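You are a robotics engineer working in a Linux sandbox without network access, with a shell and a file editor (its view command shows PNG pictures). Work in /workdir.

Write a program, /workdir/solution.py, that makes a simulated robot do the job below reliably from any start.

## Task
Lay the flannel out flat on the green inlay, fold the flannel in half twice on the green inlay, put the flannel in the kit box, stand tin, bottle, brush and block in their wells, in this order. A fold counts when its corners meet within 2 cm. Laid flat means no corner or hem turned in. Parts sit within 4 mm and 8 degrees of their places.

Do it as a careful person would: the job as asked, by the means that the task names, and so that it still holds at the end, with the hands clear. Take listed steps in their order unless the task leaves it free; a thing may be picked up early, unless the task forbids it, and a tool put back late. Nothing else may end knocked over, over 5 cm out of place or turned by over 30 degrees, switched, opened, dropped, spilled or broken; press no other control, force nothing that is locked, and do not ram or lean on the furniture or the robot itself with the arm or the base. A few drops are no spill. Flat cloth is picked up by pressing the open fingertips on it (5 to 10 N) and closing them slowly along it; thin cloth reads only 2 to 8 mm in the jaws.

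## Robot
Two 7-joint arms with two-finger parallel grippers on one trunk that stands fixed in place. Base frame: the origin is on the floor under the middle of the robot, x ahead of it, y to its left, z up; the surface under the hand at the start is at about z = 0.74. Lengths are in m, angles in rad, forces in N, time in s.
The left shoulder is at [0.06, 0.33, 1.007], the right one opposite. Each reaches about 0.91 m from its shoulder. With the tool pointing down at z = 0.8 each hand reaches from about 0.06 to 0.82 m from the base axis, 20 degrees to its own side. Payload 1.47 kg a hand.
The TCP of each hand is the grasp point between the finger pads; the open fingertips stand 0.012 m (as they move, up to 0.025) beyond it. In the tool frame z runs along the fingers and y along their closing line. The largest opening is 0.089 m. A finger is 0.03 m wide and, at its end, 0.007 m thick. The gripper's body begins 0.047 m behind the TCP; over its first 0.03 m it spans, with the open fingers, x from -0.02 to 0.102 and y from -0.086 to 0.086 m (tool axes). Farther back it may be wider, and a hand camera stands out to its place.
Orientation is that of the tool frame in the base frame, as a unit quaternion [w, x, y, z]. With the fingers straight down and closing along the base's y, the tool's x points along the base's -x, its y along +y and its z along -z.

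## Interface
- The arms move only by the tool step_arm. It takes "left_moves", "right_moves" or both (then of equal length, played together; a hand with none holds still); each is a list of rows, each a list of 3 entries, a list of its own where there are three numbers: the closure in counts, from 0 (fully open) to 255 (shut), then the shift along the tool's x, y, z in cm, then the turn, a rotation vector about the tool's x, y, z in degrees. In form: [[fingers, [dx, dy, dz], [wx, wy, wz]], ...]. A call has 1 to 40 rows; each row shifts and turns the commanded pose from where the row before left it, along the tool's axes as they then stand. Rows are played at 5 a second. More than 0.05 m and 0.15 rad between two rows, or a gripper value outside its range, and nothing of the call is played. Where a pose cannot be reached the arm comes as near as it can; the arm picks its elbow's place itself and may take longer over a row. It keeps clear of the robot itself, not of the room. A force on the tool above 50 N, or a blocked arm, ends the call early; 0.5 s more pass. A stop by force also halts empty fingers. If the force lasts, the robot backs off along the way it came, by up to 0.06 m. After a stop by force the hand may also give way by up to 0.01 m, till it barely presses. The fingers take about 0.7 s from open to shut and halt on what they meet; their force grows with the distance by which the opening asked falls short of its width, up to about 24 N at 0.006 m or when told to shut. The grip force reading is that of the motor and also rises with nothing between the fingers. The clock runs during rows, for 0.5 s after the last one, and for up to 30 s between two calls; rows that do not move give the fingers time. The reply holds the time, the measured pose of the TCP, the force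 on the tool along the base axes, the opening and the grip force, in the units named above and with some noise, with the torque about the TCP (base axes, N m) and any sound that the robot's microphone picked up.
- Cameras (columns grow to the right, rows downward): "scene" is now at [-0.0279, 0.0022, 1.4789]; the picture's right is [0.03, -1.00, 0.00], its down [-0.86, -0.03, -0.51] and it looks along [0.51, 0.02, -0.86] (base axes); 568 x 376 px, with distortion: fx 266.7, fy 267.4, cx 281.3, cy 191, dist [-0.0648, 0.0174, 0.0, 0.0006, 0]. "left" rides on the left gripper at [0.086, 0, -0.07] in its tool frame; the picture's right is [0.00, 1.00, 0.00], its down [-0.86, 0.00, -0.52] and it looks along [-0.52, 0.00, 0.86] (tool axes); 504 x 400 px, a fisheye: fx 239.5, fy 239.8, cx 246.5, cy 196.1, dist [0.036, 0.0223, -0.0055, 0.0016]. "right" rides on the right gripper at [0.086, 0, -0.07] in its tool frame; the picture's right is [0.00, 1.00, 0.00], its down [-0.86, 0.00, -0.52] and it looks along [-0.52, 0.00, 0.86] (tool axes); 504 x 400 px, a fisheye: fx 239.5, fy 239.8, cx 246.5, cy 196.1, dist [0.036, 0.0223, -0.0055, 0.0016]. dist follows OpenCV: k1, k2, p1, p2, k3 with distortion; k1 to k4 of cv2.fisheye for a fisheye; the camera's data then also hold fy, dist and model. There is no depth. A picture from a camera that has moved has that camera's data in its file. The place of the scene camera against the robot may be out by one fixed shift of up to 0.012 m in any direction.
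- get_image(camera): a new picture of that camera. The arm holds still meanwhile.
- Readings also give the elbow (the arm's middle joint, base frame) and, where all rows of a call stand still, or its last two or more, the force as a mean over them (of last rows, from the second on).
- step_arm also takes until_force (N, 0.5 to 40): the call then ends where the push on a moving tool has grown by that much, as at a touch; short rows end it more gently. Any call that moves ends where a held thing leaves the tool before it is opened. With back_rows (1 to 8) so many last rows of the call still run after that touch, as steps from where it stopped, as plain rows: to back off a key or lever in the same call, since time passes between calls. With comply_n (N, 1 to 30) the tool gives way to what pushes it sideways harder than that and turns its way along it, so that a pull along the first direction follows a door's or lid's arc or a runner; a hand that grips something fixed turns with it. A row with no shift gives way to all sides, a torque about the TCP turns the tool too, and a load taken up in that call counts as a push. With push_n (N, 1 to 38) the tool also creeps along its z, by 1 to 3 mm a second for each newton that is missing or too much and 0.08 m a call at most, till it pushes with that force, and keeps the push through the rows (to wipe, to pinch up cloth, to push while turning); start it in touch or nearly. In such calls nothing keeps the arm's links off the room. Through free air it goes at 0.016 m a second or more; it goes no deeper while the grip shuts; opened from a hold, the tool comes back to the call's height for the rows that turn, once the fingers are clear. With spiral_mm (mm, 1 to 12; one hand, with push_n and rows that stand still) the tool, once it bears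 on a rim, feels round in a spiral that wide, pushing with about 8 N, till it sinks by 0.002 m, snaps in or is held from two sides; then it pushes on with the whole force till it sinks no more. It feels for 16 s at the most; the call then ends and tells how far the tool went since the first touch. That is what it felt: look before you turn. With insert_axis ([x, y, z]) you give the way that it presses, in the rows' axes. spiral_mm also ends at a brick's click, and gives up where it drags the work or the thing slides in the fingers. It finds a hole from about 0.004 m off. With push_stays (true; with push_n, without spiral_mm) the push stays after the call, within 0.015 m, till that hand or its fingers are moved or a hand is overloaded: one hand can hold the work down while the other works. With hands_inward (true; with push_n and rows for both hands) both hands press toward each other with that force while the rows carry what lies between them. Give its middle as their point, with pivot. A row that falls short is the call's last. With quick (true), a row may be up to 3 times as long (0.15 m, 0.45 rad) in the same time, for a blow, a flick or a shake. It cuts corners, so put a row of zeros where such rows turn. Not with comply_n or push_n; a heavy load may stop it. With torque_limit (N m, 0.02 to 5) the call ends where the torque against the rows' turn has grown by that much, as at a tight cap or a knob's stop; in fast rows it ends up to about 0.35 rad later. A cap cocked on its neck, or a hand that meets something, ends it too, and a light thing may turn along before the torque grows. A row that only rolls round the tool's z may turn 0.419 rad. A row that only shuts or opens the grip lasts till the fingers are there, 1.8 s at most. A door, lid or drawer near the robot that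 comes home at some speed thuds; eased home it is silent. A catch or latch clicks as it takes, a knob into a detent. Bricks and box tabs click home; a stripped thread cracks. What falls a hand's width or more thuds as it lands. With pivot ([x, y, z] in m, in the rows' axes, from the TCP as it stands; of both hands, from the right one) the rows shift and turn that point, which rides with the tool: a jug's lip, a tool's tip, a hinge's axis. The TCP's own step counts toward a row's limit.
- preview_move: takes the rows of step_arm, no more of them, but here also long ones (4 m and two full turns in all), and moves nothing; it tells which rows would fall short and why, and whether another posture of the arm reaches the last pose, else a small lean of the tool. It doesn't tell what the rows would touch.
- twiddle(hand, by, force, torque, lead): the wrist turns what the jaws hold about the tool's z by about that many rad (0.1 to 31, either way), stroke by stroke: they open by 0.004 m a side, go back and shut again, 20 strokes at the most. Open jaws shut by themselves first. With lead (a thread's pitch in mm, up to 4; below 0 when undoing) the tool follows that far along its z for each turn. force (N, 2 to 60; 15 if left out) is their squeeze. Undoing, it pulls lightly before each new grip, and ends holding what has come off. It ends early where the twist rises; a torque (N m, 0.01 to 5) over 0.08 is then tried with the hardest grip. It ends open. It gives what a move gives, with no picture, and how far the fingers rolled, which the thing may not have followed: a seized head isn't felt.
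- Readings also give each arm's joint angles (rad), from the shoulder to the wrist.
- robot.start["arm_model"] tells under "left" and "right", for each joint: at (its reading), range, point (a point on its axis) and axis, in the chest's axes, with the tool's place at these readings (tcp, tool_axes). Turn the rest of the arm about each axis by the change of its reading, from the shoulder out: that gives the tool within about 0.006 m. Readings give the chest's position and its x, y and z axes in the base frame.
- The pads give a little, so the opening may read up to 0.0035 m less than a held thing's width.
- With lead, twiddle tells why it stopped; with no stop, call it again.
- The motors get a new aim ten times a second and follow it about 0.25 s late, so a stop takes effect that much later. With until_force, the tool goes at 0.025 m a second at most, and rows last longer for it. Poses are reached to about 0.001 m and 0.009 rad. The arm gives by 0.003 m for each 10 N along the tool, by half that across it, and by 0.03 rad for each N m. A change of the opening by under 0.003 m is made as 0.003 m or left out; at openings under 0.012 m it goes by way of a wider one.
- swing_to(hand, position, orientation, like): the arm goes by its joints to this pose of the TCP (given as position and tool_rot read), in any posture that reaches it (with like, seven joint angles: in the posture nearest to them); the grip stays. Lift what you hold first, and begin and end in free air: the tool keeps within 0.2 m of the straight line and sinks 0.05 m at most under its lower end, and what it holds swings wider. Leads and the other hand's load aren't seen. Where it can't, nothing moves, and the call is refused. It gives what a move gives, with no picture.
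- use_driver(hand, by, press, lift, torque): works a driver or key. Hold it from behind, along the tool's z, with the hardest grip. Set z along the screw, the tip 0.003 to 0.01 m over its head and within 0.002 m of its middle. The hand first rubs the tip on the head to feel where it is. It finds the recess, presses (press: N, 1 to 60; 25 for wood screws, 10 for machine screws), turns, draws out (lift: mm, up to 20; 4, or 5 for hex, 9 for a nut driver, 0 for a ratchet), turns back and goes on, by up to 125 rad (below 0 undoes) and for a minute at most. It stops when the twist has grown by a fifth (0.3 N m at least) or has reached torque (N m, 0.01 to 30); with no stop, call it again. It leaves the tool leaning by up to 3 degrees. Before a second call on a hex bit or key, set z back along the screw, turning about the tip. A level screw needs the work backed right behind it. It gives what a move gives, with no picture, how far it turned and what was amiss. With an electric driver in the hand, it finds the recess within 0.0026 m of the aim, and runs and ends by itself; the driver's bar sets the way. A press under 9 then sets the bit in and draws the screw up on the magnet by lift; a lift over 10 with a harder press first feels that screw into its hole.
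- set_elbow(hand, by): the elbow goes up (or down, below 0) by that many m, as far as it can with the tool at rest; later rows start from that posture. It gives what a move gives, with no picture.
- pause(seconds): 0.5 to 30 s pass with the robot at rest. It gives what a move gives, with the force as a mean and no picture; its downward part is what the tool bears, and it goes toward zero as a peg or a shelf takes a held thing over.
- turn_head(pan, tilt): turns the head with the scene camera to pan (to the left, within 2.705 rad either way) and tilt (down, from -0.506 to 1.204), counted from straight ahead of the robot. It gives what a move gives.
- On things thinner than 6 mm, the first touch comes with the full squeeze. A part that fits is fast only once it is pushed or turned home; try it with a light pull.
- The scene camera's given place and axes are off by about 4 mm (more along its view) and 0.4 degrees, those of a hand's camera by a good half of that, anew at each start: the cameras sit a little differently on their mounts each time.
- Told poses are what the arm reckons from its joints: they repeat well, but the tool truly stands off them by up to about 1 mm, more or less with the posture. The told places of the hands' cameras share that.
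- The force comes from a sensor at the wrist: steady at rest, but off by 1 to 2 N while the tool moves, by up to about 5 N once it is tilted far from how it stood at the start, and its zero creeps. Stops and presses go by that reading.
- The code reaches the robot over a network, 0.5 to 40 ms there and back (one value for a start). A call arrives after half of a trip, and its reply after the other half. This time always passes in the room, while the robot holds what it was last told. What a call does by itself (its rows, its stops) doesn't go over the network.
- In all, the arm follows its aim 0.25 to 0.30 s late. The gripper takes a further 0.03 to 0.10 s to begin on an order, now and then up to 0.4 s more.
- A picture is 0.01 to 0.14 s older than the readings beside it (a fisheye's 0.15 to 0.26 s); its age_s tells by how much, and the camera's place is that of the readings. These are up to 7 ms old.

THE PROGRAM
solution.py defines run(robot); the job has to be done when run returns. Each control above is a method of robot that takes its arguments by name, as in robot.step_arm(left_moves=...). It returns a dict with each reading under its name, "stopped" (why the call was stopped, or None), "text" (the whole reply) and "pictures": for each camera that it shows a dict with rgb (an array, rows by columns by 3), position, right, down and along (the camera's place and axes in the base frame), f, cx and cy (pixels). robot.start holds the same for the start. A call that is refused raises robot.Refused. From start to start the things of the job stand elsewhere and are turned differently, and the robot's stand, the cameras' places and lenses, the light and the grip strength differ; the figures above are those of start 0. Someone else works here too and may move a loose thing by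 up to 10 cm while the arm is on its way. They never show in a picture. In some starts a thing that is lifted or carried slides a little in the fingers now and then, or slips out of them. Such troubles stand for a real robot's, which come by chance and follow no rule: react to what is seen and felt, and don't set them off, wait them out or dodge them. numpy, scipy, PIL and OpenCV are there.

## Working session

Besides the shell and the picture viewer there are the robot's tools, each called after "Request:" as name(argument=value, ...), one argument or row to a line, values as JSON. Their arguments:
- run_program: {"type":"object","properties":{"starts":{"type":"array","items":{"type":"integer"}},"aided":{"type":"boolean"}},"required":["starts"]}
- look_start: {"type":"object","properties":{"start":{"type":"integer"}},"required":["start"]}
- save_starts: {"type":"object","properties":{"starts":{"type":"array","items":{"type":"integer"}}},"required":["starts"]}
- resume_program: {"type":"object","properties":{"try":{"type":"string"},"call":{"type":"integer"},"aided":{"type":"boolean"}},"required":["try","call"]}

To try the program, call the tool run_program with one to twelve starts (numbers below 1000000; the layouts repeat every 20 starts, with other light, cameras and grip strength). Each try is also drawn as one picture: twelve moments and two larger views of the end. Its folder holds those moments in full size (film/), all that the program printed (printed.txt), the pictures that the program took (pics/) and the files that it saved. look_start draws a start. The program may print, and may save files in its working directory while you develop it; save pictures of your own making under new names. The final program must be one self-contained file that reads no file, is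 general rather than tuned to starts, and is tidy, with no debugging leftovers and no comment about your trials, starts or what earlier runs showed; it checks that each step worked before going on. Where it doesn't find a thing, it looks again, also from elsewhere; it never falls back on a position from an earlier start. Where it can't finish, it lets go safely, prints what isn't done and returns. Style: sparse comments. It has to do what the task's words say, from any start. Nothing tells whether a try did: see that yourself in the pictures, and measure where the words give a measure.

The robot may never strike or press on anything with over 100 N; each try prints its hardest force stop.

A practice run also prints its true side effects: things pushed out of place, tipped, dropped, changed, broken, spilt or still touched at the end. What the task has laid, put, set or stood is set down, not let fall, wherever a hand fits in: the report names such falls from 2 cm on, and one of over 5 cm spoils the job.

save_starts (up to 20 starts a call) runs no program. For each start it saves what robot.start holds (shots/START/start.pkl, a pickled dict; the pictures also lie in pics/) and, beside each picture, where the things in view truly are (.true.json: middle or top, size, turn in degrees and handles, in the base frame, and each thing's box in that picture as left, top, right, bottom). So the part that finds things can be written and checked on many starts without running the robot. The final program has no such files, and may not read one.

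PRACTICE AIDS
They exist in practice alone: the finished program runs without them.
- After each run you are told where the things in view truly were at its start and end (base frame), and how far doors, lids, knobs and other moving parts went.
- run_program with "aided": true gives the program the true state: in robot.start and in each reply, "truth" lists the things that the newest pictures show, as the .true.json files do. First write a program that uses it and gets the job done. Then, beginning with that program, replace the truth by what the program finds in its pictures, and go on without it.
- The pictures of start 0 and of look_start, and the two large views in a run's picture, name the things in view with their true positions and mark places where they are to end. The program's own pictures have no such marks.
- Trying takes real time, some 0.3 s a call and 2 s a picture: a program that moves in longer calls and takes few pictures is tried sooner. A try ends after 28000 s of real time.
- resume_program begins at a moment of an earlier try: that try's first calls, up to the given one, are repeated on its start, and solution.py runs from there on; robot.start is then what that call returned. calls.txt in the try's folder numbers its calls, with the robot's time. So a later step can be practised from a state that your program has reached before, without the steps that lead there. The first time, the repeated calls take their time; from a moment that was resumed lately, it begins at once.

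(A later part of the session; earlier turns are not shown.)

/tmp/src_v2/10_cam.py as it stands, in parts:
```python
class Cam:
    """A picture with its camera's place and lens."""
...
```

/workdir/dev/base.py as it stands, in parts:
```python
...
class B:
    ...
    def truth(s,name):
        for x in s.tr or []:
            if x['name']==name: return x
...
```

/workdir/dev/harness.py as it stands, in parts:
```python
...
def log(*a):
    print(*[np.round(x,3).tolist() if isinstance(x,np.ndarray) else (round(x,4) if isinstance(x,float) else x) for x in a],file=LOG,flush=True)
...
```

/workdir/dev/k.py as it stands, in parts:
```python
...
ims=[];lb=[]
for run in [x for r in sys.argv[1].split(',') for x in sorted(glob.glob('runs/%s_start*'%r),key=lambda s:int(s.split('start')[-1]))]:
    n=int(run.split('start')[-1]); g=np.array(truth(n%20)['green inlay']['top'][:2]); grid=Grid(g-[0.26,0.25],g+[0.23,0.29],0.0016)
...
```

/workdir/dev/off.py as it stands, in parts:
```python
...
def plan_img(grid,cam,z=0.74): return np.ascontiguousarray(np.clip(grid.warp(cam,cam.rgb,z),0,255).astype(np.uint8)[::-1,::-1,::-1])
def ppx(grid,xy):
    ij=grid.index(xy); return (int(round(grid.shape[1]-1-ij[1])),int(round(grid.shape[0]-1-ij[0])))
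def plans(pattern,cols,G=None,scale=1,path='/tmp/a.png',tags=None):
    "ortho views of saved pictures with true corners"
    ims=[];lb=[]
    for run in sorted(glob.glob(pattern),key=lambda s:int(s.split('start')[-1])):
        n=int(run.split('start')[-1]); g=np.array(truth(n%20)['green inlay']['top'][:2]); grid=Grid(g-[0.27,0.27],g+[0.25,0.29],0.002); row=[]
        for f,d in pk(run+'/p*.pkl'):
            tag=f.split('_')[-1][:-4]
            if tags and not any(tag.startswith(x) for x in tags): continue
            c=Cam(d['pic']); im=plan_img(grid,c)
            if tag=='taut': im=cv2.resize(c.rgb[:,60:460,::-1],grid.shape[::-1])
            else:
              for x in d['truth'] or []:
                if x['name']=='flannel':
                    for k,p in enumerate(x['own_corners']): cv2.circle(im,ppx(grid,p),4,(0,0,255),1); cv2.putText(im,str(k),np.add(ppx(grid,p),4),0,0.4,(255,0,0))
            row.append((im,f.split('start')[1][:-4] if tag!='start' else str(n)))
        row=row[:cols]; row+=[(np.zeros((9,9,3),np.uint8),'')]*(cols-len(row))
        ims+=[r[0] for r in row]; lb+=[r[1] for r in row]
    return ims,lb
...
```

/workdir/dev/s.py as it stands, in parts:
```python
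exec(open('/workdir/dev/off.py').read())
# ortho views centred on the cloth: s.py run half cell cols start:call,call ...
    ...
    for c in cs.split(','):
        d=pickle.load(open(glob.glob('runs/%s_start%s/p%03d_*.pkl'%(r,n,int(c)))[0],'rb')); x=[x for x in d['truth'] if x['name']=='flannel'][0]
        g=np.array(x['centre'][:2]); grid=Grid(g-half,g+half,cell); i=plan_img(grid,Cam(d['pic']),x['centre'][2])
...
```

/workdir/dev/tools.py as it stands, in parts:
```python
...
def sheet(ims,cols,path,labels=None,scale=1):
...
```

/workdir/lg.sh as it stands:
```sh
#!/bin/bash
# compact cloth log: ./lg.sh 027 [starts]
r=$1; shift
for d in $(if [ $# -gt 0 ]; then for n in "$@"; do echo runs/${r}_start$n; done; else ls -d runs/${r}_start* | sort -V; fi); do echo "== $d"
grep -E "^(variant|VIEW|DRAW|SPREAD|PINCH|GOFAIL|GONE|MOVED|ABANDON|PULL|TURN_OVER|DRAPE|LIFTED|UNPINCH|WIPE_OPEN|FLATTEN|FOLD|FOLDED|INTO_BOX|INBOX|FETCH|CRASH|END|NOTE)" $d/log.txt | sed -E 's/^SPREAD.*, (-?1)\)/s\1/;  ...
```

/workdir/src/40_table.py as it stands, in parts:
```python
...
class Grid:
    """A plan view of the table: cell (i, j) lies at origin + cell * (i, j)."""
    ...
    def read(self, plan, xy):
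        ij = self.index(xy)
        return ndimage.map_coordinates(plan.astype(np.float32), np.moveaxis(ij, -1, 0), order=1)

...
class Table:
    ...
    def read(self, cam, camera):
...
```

View /tmp/a.png

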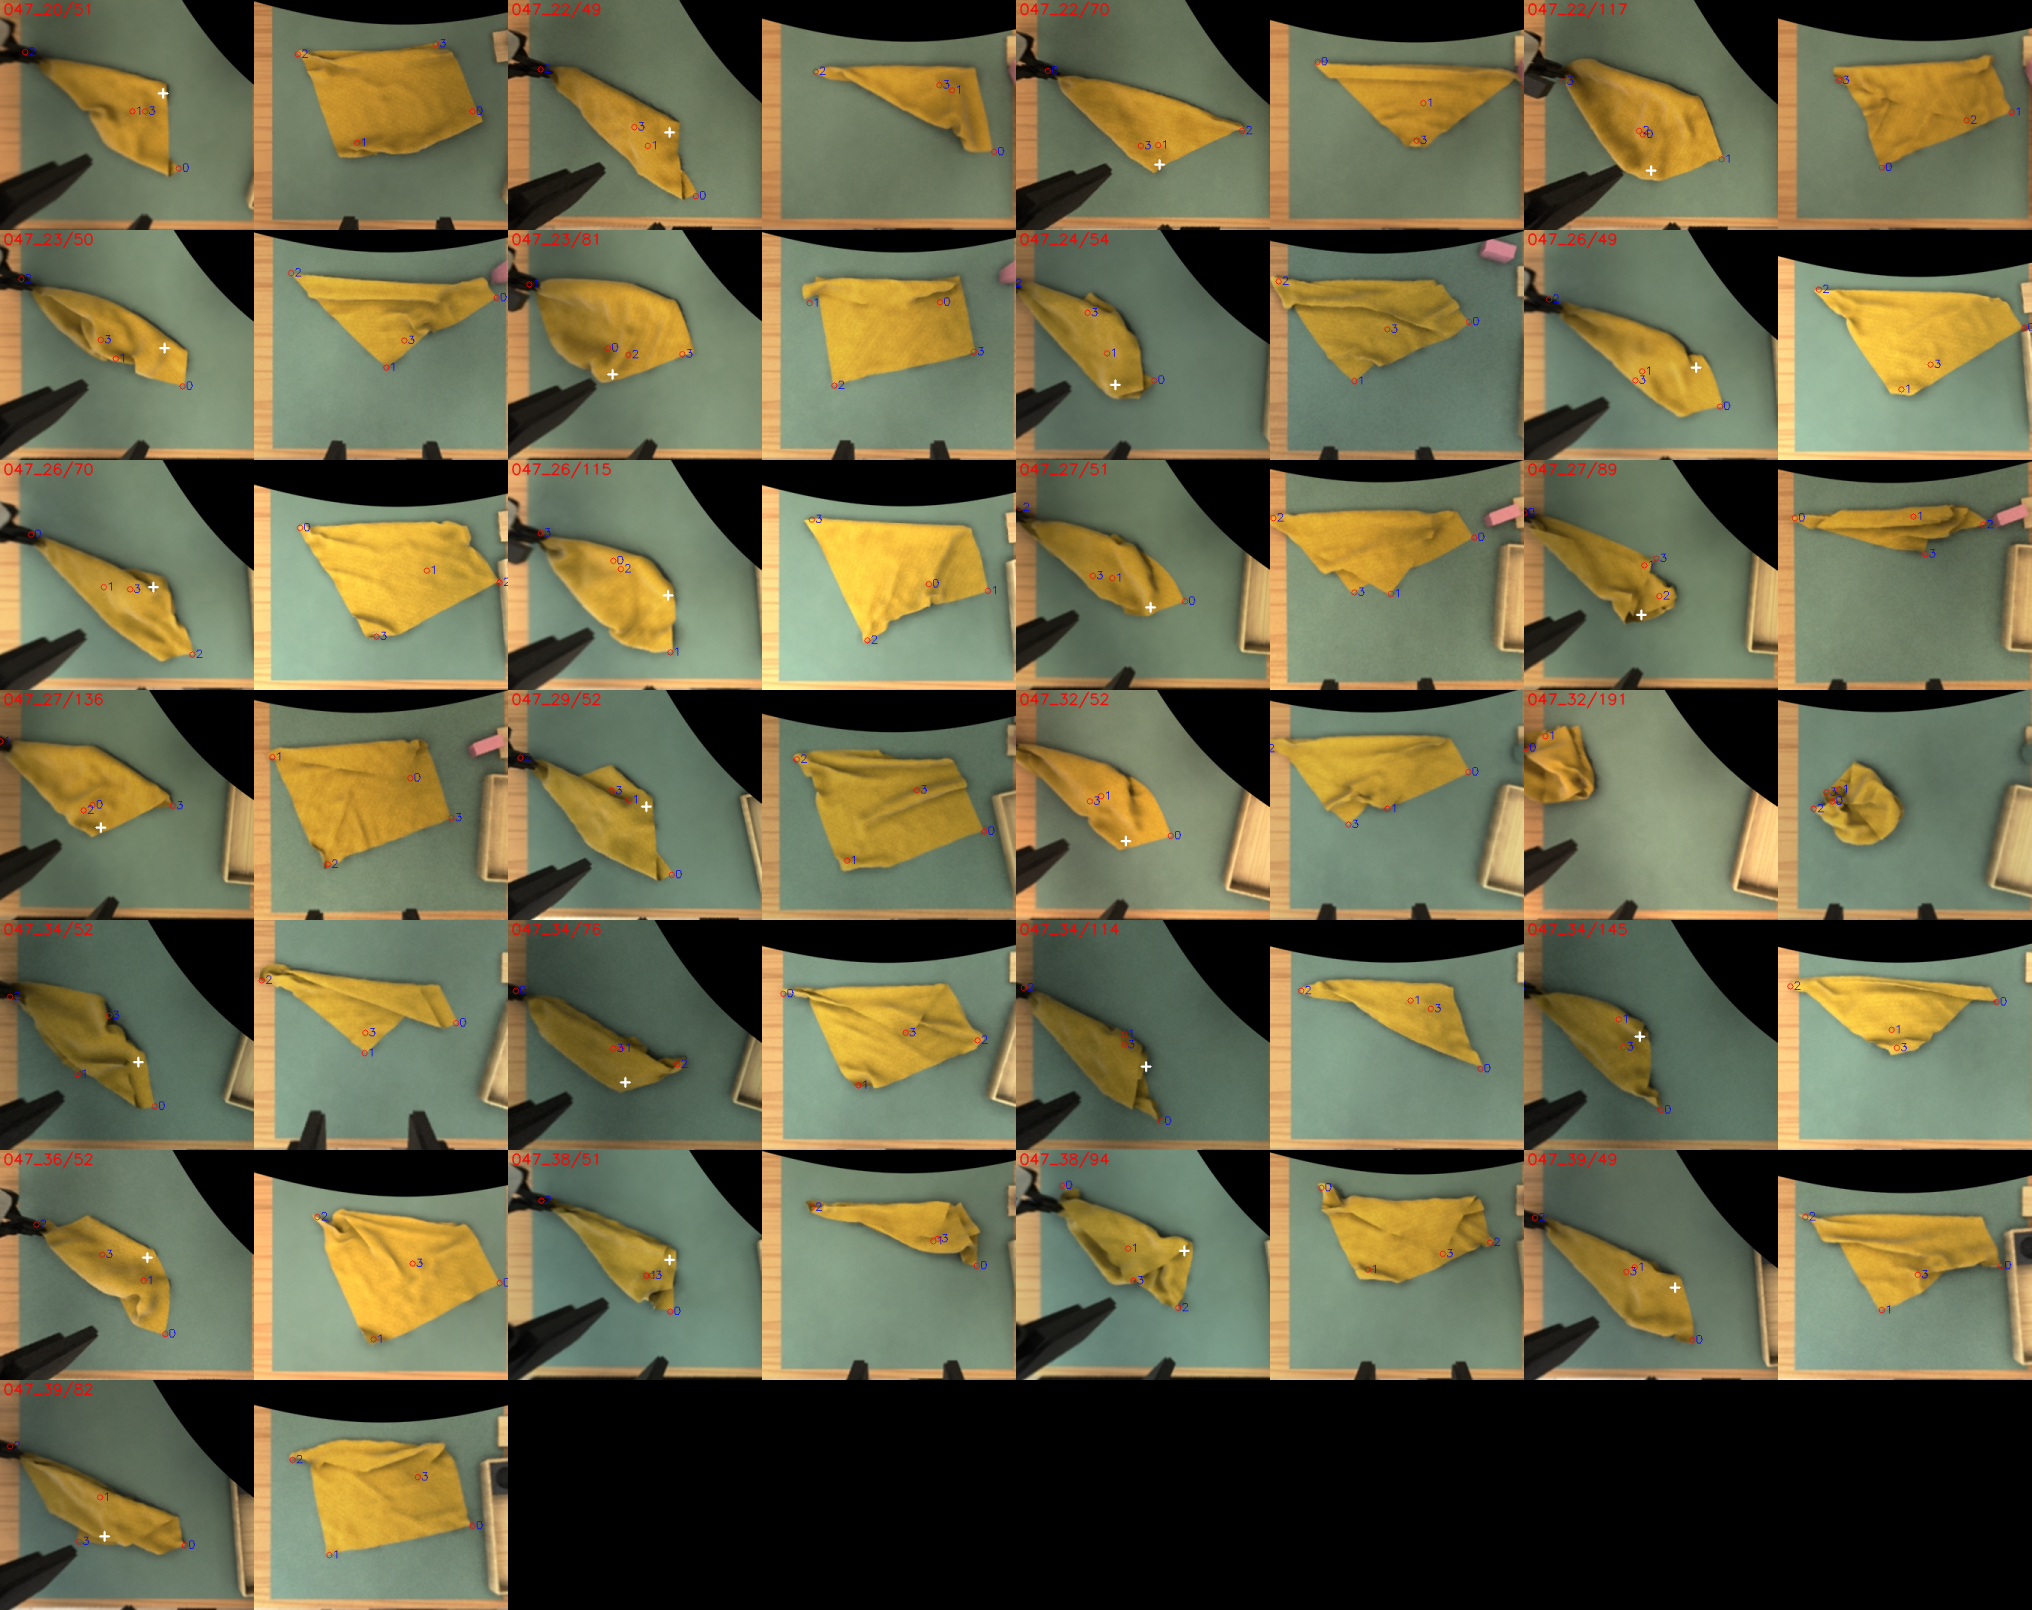

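```bash
cd /workdir; ./lg.sh 047 26 34 22 | cut -c1-230 | head -60; grep -nE "^(SPREAD|PINCH|GOFAIL|ABANDON|LAID|GONE|   SHORT)" runs/047_start26/log.txt | cut -c1-200 | head -30;  grep -B4 -E "^GOFAIL" runs/047_start23/log.txt runs/047_start39/log.txt | cut -c1-260
```

```text
== runs/047_start26
variant 7 
 40 a.30 [203,234,326,47] [347,216] b51 s18 .29 d [112,191,245,63,294,59]  P [2] D P [24] 
 61 a.61 [294,326,112,354] [451,300] b19 s14 .59 d [293,276,288,214,445,82]  SPREAD None P [2] D P [2] 
 82 a.70 [299,299,157,344] [443,324] b17 s17 .67 d [286,157,287,284,442,179] tuck [129,2,17,1] s-1 P [24,2] ABANDON 91 
 94 a.69 [292,301,157,334] [434,325] b13 s9 .66 d [278,158,295,277,435,186]  s-1 P [24,2] ABANDON 102 
 106 a.64 [258,299,167,308] [406,325] b13 s11 .62 d [268,155,289,274,421,182]  P [2] D P [2] 
 127 a.64 [274,284,132,350] [411,324] b5 s14 .61 d [128,280,284,286,179,407]  s-1 P [24,2] 
 141 a.82 [308,267,289,263] [407,392] b14 s11 .79 d [252,298,249,297,407,369] tuck [11,21,7,14] NOTE side 94 28 PL 
 151 a.88 [307,267,301,292] [416,409] b16 s12 .86 d [254,298,263,296,416,370] tuck [10,36,5,10] NOTE side -94 26 PL 
 163 a.94 [306,320,302,275] [424,425] b10 s14 .9 d [309,303,259,296,431,392] tuck [4,31,14,6] NOTE side 87 22 PL 
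 176 a.95 [309,314,303,284] [422,433] b16 s14 .92 d [307,305,278,298,429,411] tuck [3,19,13,5] NOTE mid 171 9 PL 
 191 a.96 [304,322,302,291] [425,436] b15 s15 .93 d [304,304,280,298,428,410] tuck [8,21,10,9] NOTE side -9 9 PL 
 204 a.97 [315,291,303,316] [424,441] b19 s14 .94 d [306,303,291,306,433,418] tuck [5,17,12,6] NOTE side 169 8 PL 
 217 a.98 [314,309,292,314] [443,425] b18 s12 .95 d [305,310,292,304,433,424] tuck [6,16,13,4] NOTE 124 8 PL 
 225 a.98 [314,308,292,314] [444,424] b19 s13 .95 d [305,310,292,304,433,424] tuck [7,17,14,4] WIPE  
 237 a.98 [315,304,296,314] [443,425] b16 s12 .95 d [308,309,292,306,433,426] tuck [4,18,14,4] NOTE side 81 12 PL 
 250 a.99 [311,308,300,312] [447,424] b18 s13 .96 d [307,309,296,307,435,426] tuck [2,20,15,3] NOTE 122 10 PL 
 265 a.98 [308,316,309,294] [435,432] b15 s14 .95 d [309,309,293,309,445,417] tuck [4,17,16,3] P [2,2] DRAPE 274 True 
 277 a.72 [223,311,221,312] [387,377] b14 s10 .68 d [130,307,110,310,338,323] tuck [88,92,19,2] WIPE  
 286 a.72 [221,312,221,311] [387,377] b4 s4 .69 d [130,307,121,313,338,331] tuck [88,92,7,2] TURN_OVER 286  s-1 P [2,2] NOTE trouble Trouble('time') ABANDON 298 NOTE items 1679 END 419 1961 
== runs/047_start34
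variant 11 
 43 a.28 [228,187,279,38] [290,244] b33 s25 .26 d [126,154,211,101,277,64]  P [24] D P [19] 
 67 a.38 [278,220,63,413] [451,216] b31 s23 .37 d [205,271,249,195,426,44]  P [19] D P [19] 
 88 a.61 [257,298,151,310] [407,311] b23 s17 .6 d [253,272,155,274,427,151]  s1 P [32,24] 
 105 a.65 [273,294,143,334] [410,328] b24 s20 .63 d [256,261,145,269,413,160]  SPREAD None P [19] D P [24] 
 126 a.33 [382,66,191,339] [448,156] b33 s14 .32 d [209,235,280,166,417,47]  P [32] DRAW 131 False ABANDON 134 
 137 a.32 [338,103,189,328] [440,142] b31 s13 .32 d [213,232,277,168,420,48]  P [24] D P [32] UNPINCH 153 UNPINCH 153 P [43] UNPINCH 161 UNPINCH 161 P [27] 
 173 a.42 [296,144,295,260] [439,208] b20 s25 .41 d [231,235,261,234,440,40]  SPREAD None P [27] DRAW 178 False ABANDON 181 NOTE trouble Trouble('time') ABANDON 181 NOTE items 1651 END 329 2100 
== runs/047_start22
variant 8 
 40 a.29 [279,166,37,359] [377,177] b83 s30 .28 d [125,162,201,182,278,97]  P [23] D P [3] 
 61 a.34 [415,6,189,337] [420,188] b9 s14 .34 d [158,295,267,183,417,29]  P [19] D P [8] UNPINCH 78 UNPINCH 78 P [8] UNPINCH 86 UNPINCH 86 P [27] 
 98 a.44 [287,275,42,395] [433,259] b14 s10 .43 d [241,219,259,269,442,82]  SPREAD None P [3] DRAW 103 False ABANDON 106 
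 109 a.44 [272,289,48,375] [421,266] b19 s14 .44 d [239,218,265,268,433,83]  SPREAD None P [19] D P [3] 
 129 a.56 [228,295,123,325] [380,323] b5 s16 .54 d [301,99,284,208,207,375]  s-1 P [23,23] 
 143 a.91 [310,301,286,296] [431,412] b30 s22 .88 d [291,298,272,251,428,353] tuck [7,60,14,9] NOTE side -7 17 PL 
 153 a.92 [301,283,308,304] [432,412] b28 s21 .9 d [292,301,283,254,434,361] tuck [7,48,12,8] NOTE side 94 18 PL 
 163 a.95 [308,303,293,308] [430,426] b25 s17 .92 d [299,302,283,277,438,380] tuck [8,46,10,8] NOTE side -5 14 PL 
 175 a.95 [303,304,308,298] [433,425] b22 s15 .93 d [299,304,291,277,441,385] tuck [4,39,9,6] NOTE side 93 11 PL 
 185 a.97 [306,302,305,307] [432,431] b21 s14 .93 d [300,303,286,289,440,392] tuck [4,37,10,7] NOTE side -90 9 PL 
 197 a.98 [303,312,309,303] [435,432] b20 s14 .94 d [300,316,287,287,443,398] tuck [1,36,11,6] NOTE side 92 9 PL 
 209 a.98 [306,310,306,308] [434,436] b21 s15 .96 d [304,314,287,289,443,400] tuck [3,37,9,6] WIPE  
 219 a.98 [306,311,307,304] [434,434] b19 s14 .95 d [304,314,288,288,443,400] tuck [3,36,10,6] P [19,19] DRAPE 229 True 
 232 a.71 [220,310,217,311] [384,375] b20 s14 .68 d [310,126,293,107,343,301] tuck [89,88,34,1] WIPE  
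 241 a.71 [218,311,218,311] [385,374] b10 s7 .68 d [310,126,307,119,343,321] tuck [89,89,12,3] WIPE  
 250 a.71 [217,311,220,310] [386,373] b8 s7 .68 d [310,126,308,121,343,322] tuck [89,89,9,4] TURN_OVER 250  s-1 UNPINCH 260 UNPINCH 260 P [19,23] NOTE trouble Trouble('time') ABANDON 268 NOTE items 1707 END 314 1815 
49:   SHORT {'left': 0.005} ["left joints allow a turn about the tool's z of: [1.396, -4.887]"] [0.319, 0.129, 0.176, 2.428, -0.037, 0.583, -1.728]
50:PINCH 45 True [0.002]
61:   SHORT {'right': 0.008} ["right joints allow a turn about the tool's z of: [3.84, -2.967]"] [0.562, 0.916, 0.283, 1.19, -0.246, 1.072, -0.365]
62:PINCH 54 True [0.0024]
66:LAID 57 True 0.357
72:SPREAD None
78:   SHORT {'left': 0.007} ["left joints allow a turn about the tool's z of: [1.571, -5.061]"] [0.496, 0.894, 0.047, 1.201, -0.037, 1.047, -1.642]
79:PINCH 66 True [0.002]
90:   SHORT {'right': 0.007} ["right joints allow a turn about the tool's z of: [3.665, -2.793]"] [0.511, 1.059, 0.452, 1.002, -0.394, 1.063, -0.335]
91:PINCH 75 True [0.002]
95:LAID 78 True 0.305
101:SPREAD ([0.71, 0.39], [0.47, 0.24], [70, 347], -1)
109:   SHORT {'left': 0.008, 'right': 0.005} ["left joints allow a turn about the tool's z of: [4.712, -2.094]", "right joints allow a turn about the tool's z of: [1.745, -4.538]"] [0.007, 0.689, -0.0
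110:PINCH 89 True [0.0024, 0.002]
113:ABANDON 91
118:SPREAD ([0.71, 0.37], [0.47, 0.25], [65, 341], -1)
125:   SHORT {'left': 0.008, 'right': 0.005} ["left joints allow a turn about the tool's z of: [4.712, -2.094]", "right joints allow a turn about the tool's z of: [1.571, -4.538]"] [-0.005, 0.691, 0.0
126:PINCH 100 True [0.0024, 0.002]
129:ABANDON 102
140:   SHORT {'left': 0.005} ["left joints allow a turn about the tool's z of: [3.316, -2.967]"] [0.031, 0.192, 0.19, 2.342, -0.068, 0.613, 0.148]
141:PINCH 111 True [0.002]
152:   SHORT {'right': 0.007} ["right joints allow a turn about the tool's z of: [3.491, -2.967]"] [0.494, 1.068, 0.531, 0.99, -0.496, 1.194, -0.232]
153:PINCH 120 True [0.002]
157:LAID 123 True 0.35
163:SPREAD ([0.46, 0.27], [0.57, 0.01], [333, 68], -1)
170:   SHORT {'left': 0.004, 'right': 0.006} ["left joints allow a turn about the tool's z of: [3.491, -3.491]", "right joints allow a turn about the tool's z of: [3.84, -2.967]"] [0.166, 0.218, 0.014
171:PINCH 133 True [0.0024, 0.002]
175:LAID 136 True 0.258
189:   SHORT {'left': 0.002, 'right': 0.008} ["left joints allow a turn about the tool's z of: [5.061, -1.92]", "right joints allow a turn about the tool's z of: [3.84, -2.967]"] [-0.079, 0.764, 0.084
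205:   SHORT {'left': 0.004, 'right': 0.005} ["left joints allow a turn about the tool's z of: [2.094, -4.887]", "right joints allow a turn about the tool's z of: [1.047, -5.411]"] [0.592, 0.206, 0.02
runs/047_start23/log.txt-# 67 step_arm  t=126.1 (10)   l [0.5732, 0.2918, 0.7661] F[0.1, 0.8, 7.8] w0.0041/7.5 r [0.4467, 0.1571, 0.7657] F[-1.9, -0.5, 8.1] w0.0015/28.2
runs/047_start23/log.txt-# 68 step_arm  t=127.4 (9)   l [0.5714, 0.29, 0.801] F[-0.1, 0.0, 0.0] w0.0036/6.2 r [0.4467, 0.1551, 0.8] F[0.4, 0.3, 0.1] w0.0015/28.1
runs/047_start23/log.txt-   SHORT {'left': 0.006, 'right': 0.006} ["left joints allow a turn about the tool's z of: [5.061, -2.269]", "right joints allow a turn about the tool's z of: [2.618, -4.538]"] [0.066, 0.379, 0.012, 2.063, -0.009, 0.7, 1.41] [0.609, 0.
runs/047_start23/log.txt-PINCH 68 True [0.0036, 0.0015]
runs/047_start23/log.txt:GOFAIL 68 [0.0036, 0.0015]
--
runs/047_start39/log.txt-   SHORT {'left': 0.003, 'right': 0.006} ["left joints allow a turn about the tool's z of: [2.967, -3.142]", "right joints allow a turn about the tool's z of: [1.396, -5.934]"] [0.48, 0.096, -0.15, 2.47, 0.021, 0.576, -0.119] [0.225, 0
runs/047_start39/log.txt-PINCH 67 True [0.0021, 0.0023]
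runs/047_start39/log.txt-# 68 step_arm  t=122.3 (23)   l [0.7491, 0.2733, 1.1316] F[0.1, -0.4, 0.7] w0.0021/5.8 r [0.7443, 0.0586, 1.1309] F[0.1, 0.3, -0.2] w0.0023/27.6
runs/047_start39/log.txt-# 69 step_arm  t=124.8 (11) stopped in row 3 (right hand): the force on the tool changed by as much as was asked; the commanded pose now l  l [0.7483, 0.3002, 1.1313] F[0.1, -1.5, 1.0] w0.0021/5.5 r [0.7437, 0.0334, 1.1311] F[0.1, 1.2,
runs/047_start39/log.txt:GOFAIL 69 [0.0021, 0.0023]
```

```bash
cd /workdir; cat > dev/sp.py <<'E'
exec(open('/workdir/dev/off.py').read())
# before/after of each spread
ims=[];lb=[]
for run in [x for r in sys.argv[1].split(',') for x in sorted(glob.glob('runs/%s_start*'%r),key=lambda s:int(s.split('start')[-1]))]:
    n=int(run.split('start')[-1]); g=np.array(truth(n%20)['green inlay']['top'][:2]); grid=Grid(g-[0.26,0.25],g+[0.23,0.29],0.0016)
    L=[l for l in open(run+'/log.txt') if l.startswith(('VIEW','SPREAD (','LAID'))]
    def im(c,marks=()):
        d=pickle.load(open(glob.glob(run+'/p%03d_*'%c)[0],'rb')); i=plan_img(grid,Cam(d['pic']))
        for x in d['truth'] or []:
            if x['name']=='flannel':
                for k,p in enumerate(x['own_corners']): cv2.circle(i,ppx(grid,p),4,(0,0,255),1); cv2.putText(i,str(k),np.add(ppx(grid,p),4),0,0.5,(255,0,0))
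        for m,t in zip(marks,'LR'): cv2.putText(i,t,ppx(grid,np.array(m)),0,0.6,(255,255,255),2)
        return i
    k=0
    for a,s,l,b in zip(L,L[1:],L[2:],L[3:]):
        if s.startswith('SPREAD') and l.startswith('LAID') and 'True' in l and k<int(sys.argv[2]):
            k+=1; s=eval(s[7:]); ims+=[im(int(a.split()[1]),s[:2]),im(int(b.split()[1]))]; lb+=['%s_%d/%s'%(run[5:8],n,a.split()[1]),str(s[3])]
sheet(ims,8,"/tmp/a.png",lb,0.75)
E
python dev/sp.py 047 2
```

```text
(no output)
```

View /tmp/a.png

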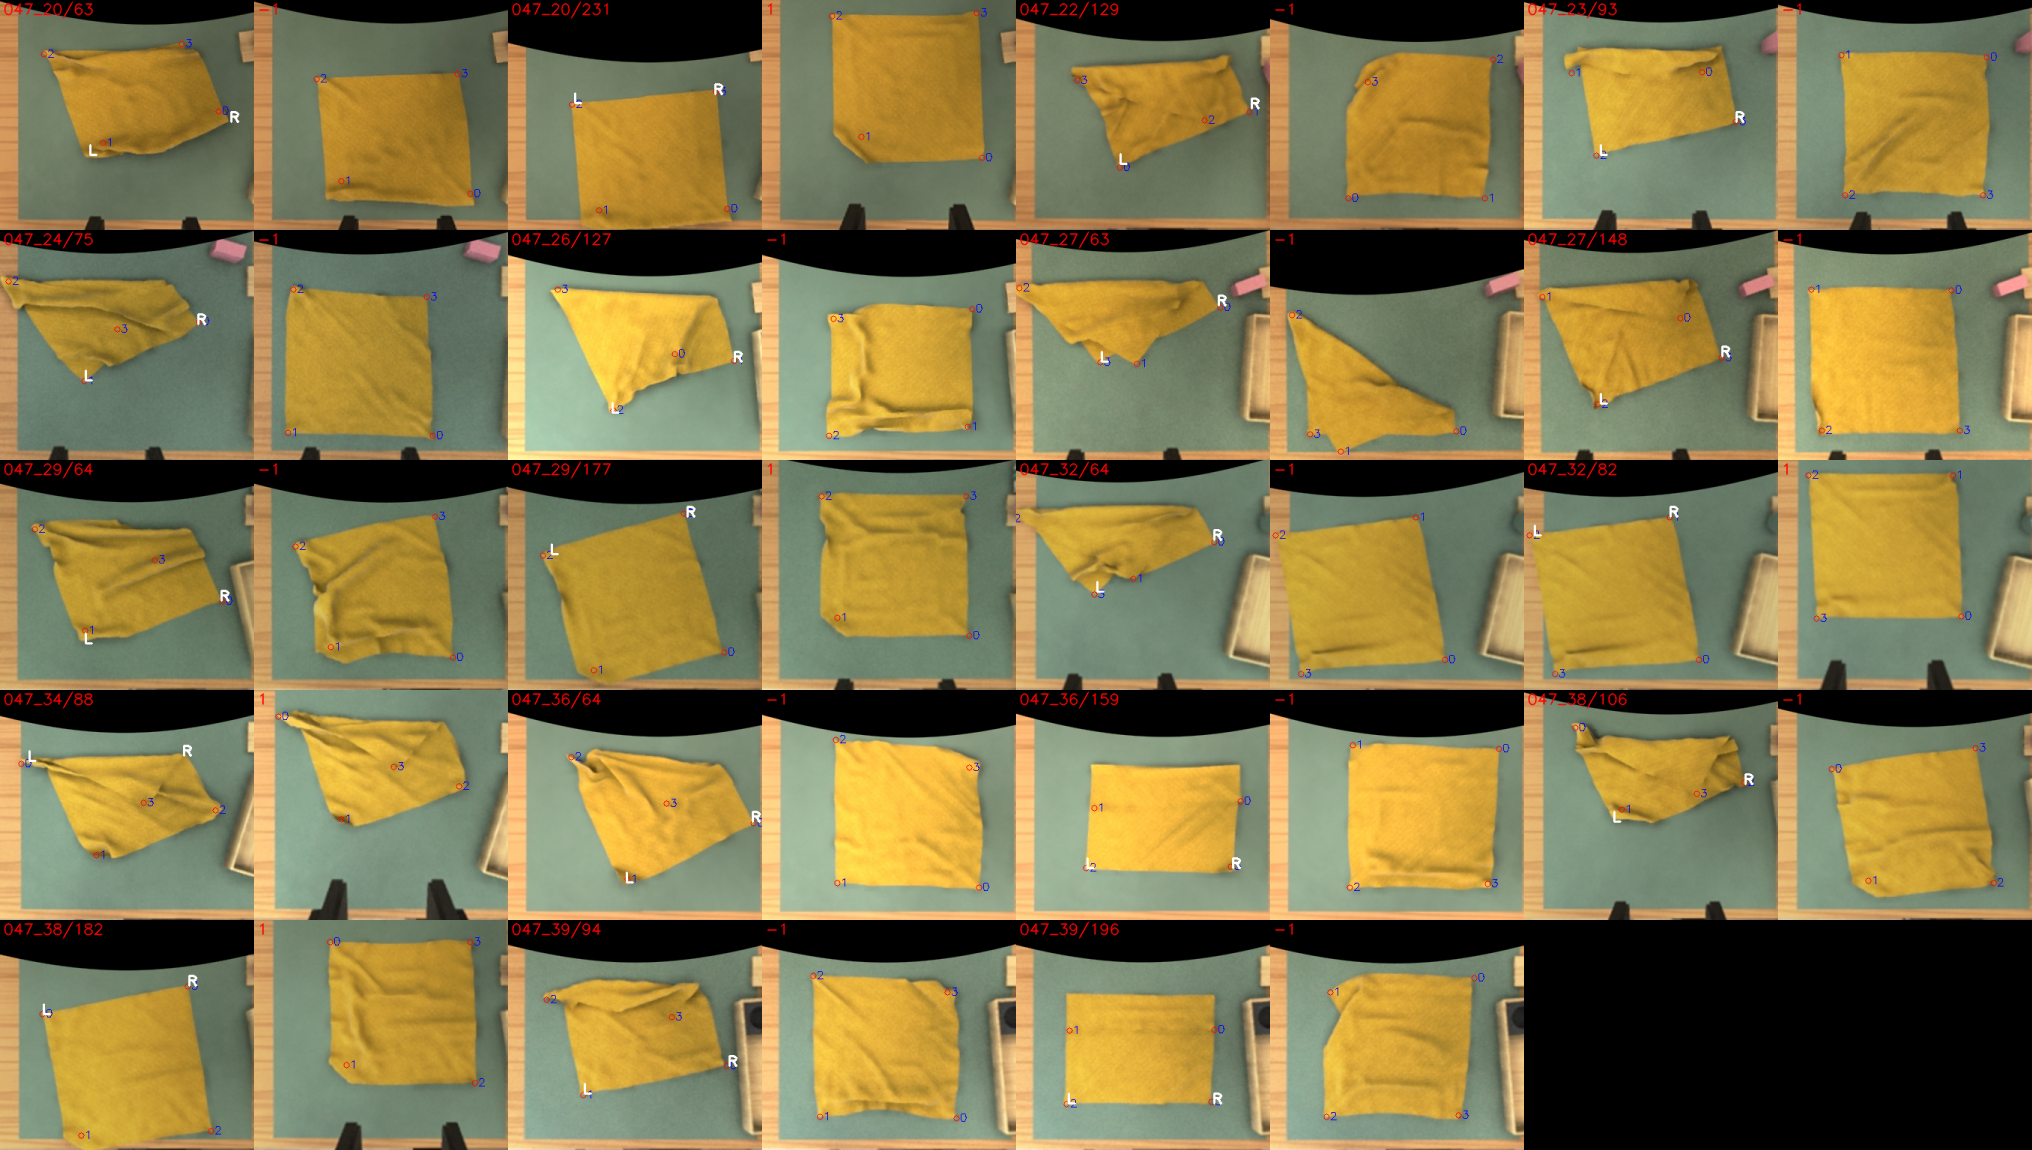

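```bash
cd /workdir; python - <<'E'
import re,glob,numpy as np
rows=[]
for f in sorted(glob.glob('runs/04[67]_start*/log.txt')):
    prev=''
    for l in open(f):
        if l.startswith('LAID'): prev='L'
        m=re.match(r'VIEW (\d+) area ([\d.]+) sides (\[.*?\]) diag (\[.*?\]) blunt (\d+) stray (\d+).*tuck FR,FL,NL,NR (\[.*\])',l)
        if l.startswith('VIEW'):
            if m and float(m[2])>0.8 and prev=='L': rows.append((int(m[5]),int(m[6]),min(eval(m[3])),float(m[2]),eval(m[7]),f[5:16]+'/'+m[1]))
            prev=''
for r in sorted(rows): print(*r)
E
grep -h "NOTE flat" -A0 runs/047_start*/log.txt | cut -c1-200; for s in 23 24 27 32 36 38 39; do grep -E "NOTE fold2" runs/047_start$s/log.txt | cut -c1-200; done
```

```text
7 6 293 0.98 [6, 3, 9, 6] 047_start32/82
7 8 298 0.96 [10, 1, 0, 8] 047_start38/289
8 7 293 0.95 [3, 11, 4, 4] 047_start24/89
8 8 304 0.97 [6, 5, 9, 5] 047_start27/163
9 7 255 0.86 [6, 3, 44, 27] 047_start20/77
10 7 296 0.94 [8, 7, 9, 6] 047_start23/108
10 7 296 0.96 [1, 10, 6, 9] 047_start36/174
10 9 307 1.0 [8, 3, 2, 3] 047_start32/103
13 10 303 0.97 [8, 19, 11, 5] 047_start29/290
14 11 263 0.82 [11, 21, 7, 14] 047_start26/141
14 16 258 0.84 [11, 20, 33, 14] 047_start29/79
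14 21 284 0.93 [10, 42, 12, 16] 047_start39/211
15 12 287 0.94 [36, 5, 1, 8] 047_start36/78
19 16 285 0.92 [34, 3, 12, 10] 047_start39/109
24 18 285 0.93 [1, 2, 49, 10] 047_start38/123
26 18 299 0.96 [4, 8, 53, 4] 047_start38/200
30 22 286 0.91 [7, 60, 14, 9] 047_start22/143
34 23 297 0.95 [1, 9, 52, 1] 047_start29/197
38 27 308 0.99 [8, 2, 74, 7] 047_start20/248
NOTE flat 930 [[0.586, -0.01, 0.742], [0.589, 0.307, 0.743], [0.275, 0.304, 0.741], [0.277, -0.008, 0.744]]
--
NOTE flat 761 [[0.264, 0.003, 0.746], [0.266, 0.317, 0.741], [0.578, 0.317, 0.741], [0.577, 0.007, 0.741]]
--
NOTE flat 1445 [[0.59, 0.063, 0.744], [0.57, 0.376, 0.747], [0.262, 0.35, 0.755], [0.279, 0.051, 0.748]]
--
NOTE flat 672 [[0.377, 0.039, 0.747], [0.686, 0.055, 0.741], [0.678, 0.367, 0.747], [0.366, 0.354, 0.741]]
--
NOTE flat 1011 [[0.687, -0.047, 0.741], [0.686, 0.264, 0.747], [0.38, 0.275, 0.741], [0.385, -0.037, 0.757]]
--
NOTE flat 1537 [[0.361, 0.312, 0.742], [0.665, 0.293, 0.747], [0.65, -0.021, 0.745], [0.348, -0.003, 0.748]]
--
NOTE flat 1509 [[0.611, -0.013, 0.744], [0.635, 0.301, 0.744], [0.325, 0.328, 0.742], [0.305, 0.02, 0.755]]
NOTE fold2 [[0.407, 0.174, 0.741], [0.408, 0.162, 0.741], [0.427, 0.177, 0.745], [0.411, 0.173, 0.749]]
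NOTE fold2 [[0.418, 0.193, 0.749], [0.48, 0.175, 0.741], [0.438, 0.199, 0.741], [0.425, 0.189, 0.744]]
NOTE fold2 [[0.411, 0.233, 0.745], [0.412, 0.231, 0.742], [0.424, 0.234, 0.741], [0.424, 0.235, 0.752]]
NOTE fold2 [[0.407, 0.241, 0.757], [0.408, 0.241, 0.756], [0.409, 0.247, 0.744], [0.432, 0.256, 0.741]]
NOTE fold2 [[0.454, 0.144, 0.745], [0.457, 0.14, 0.744], [0.466, 0.142, 0.741], [0.462, 0.133, 0.763]]
NOTE fold2 [[0.42, 0.128, 0.741], [0.409, 0.127, 0.741], [0.406, 0.147, 0.747], [0.412, 0.14, 0.751]]
NOTE fold2 [[0.423, 0.2, 0.75], [0.426, 0.197, 0.746], [0.435, 0.203, 0.744], [0.434, 0.195, 0.763]]
```

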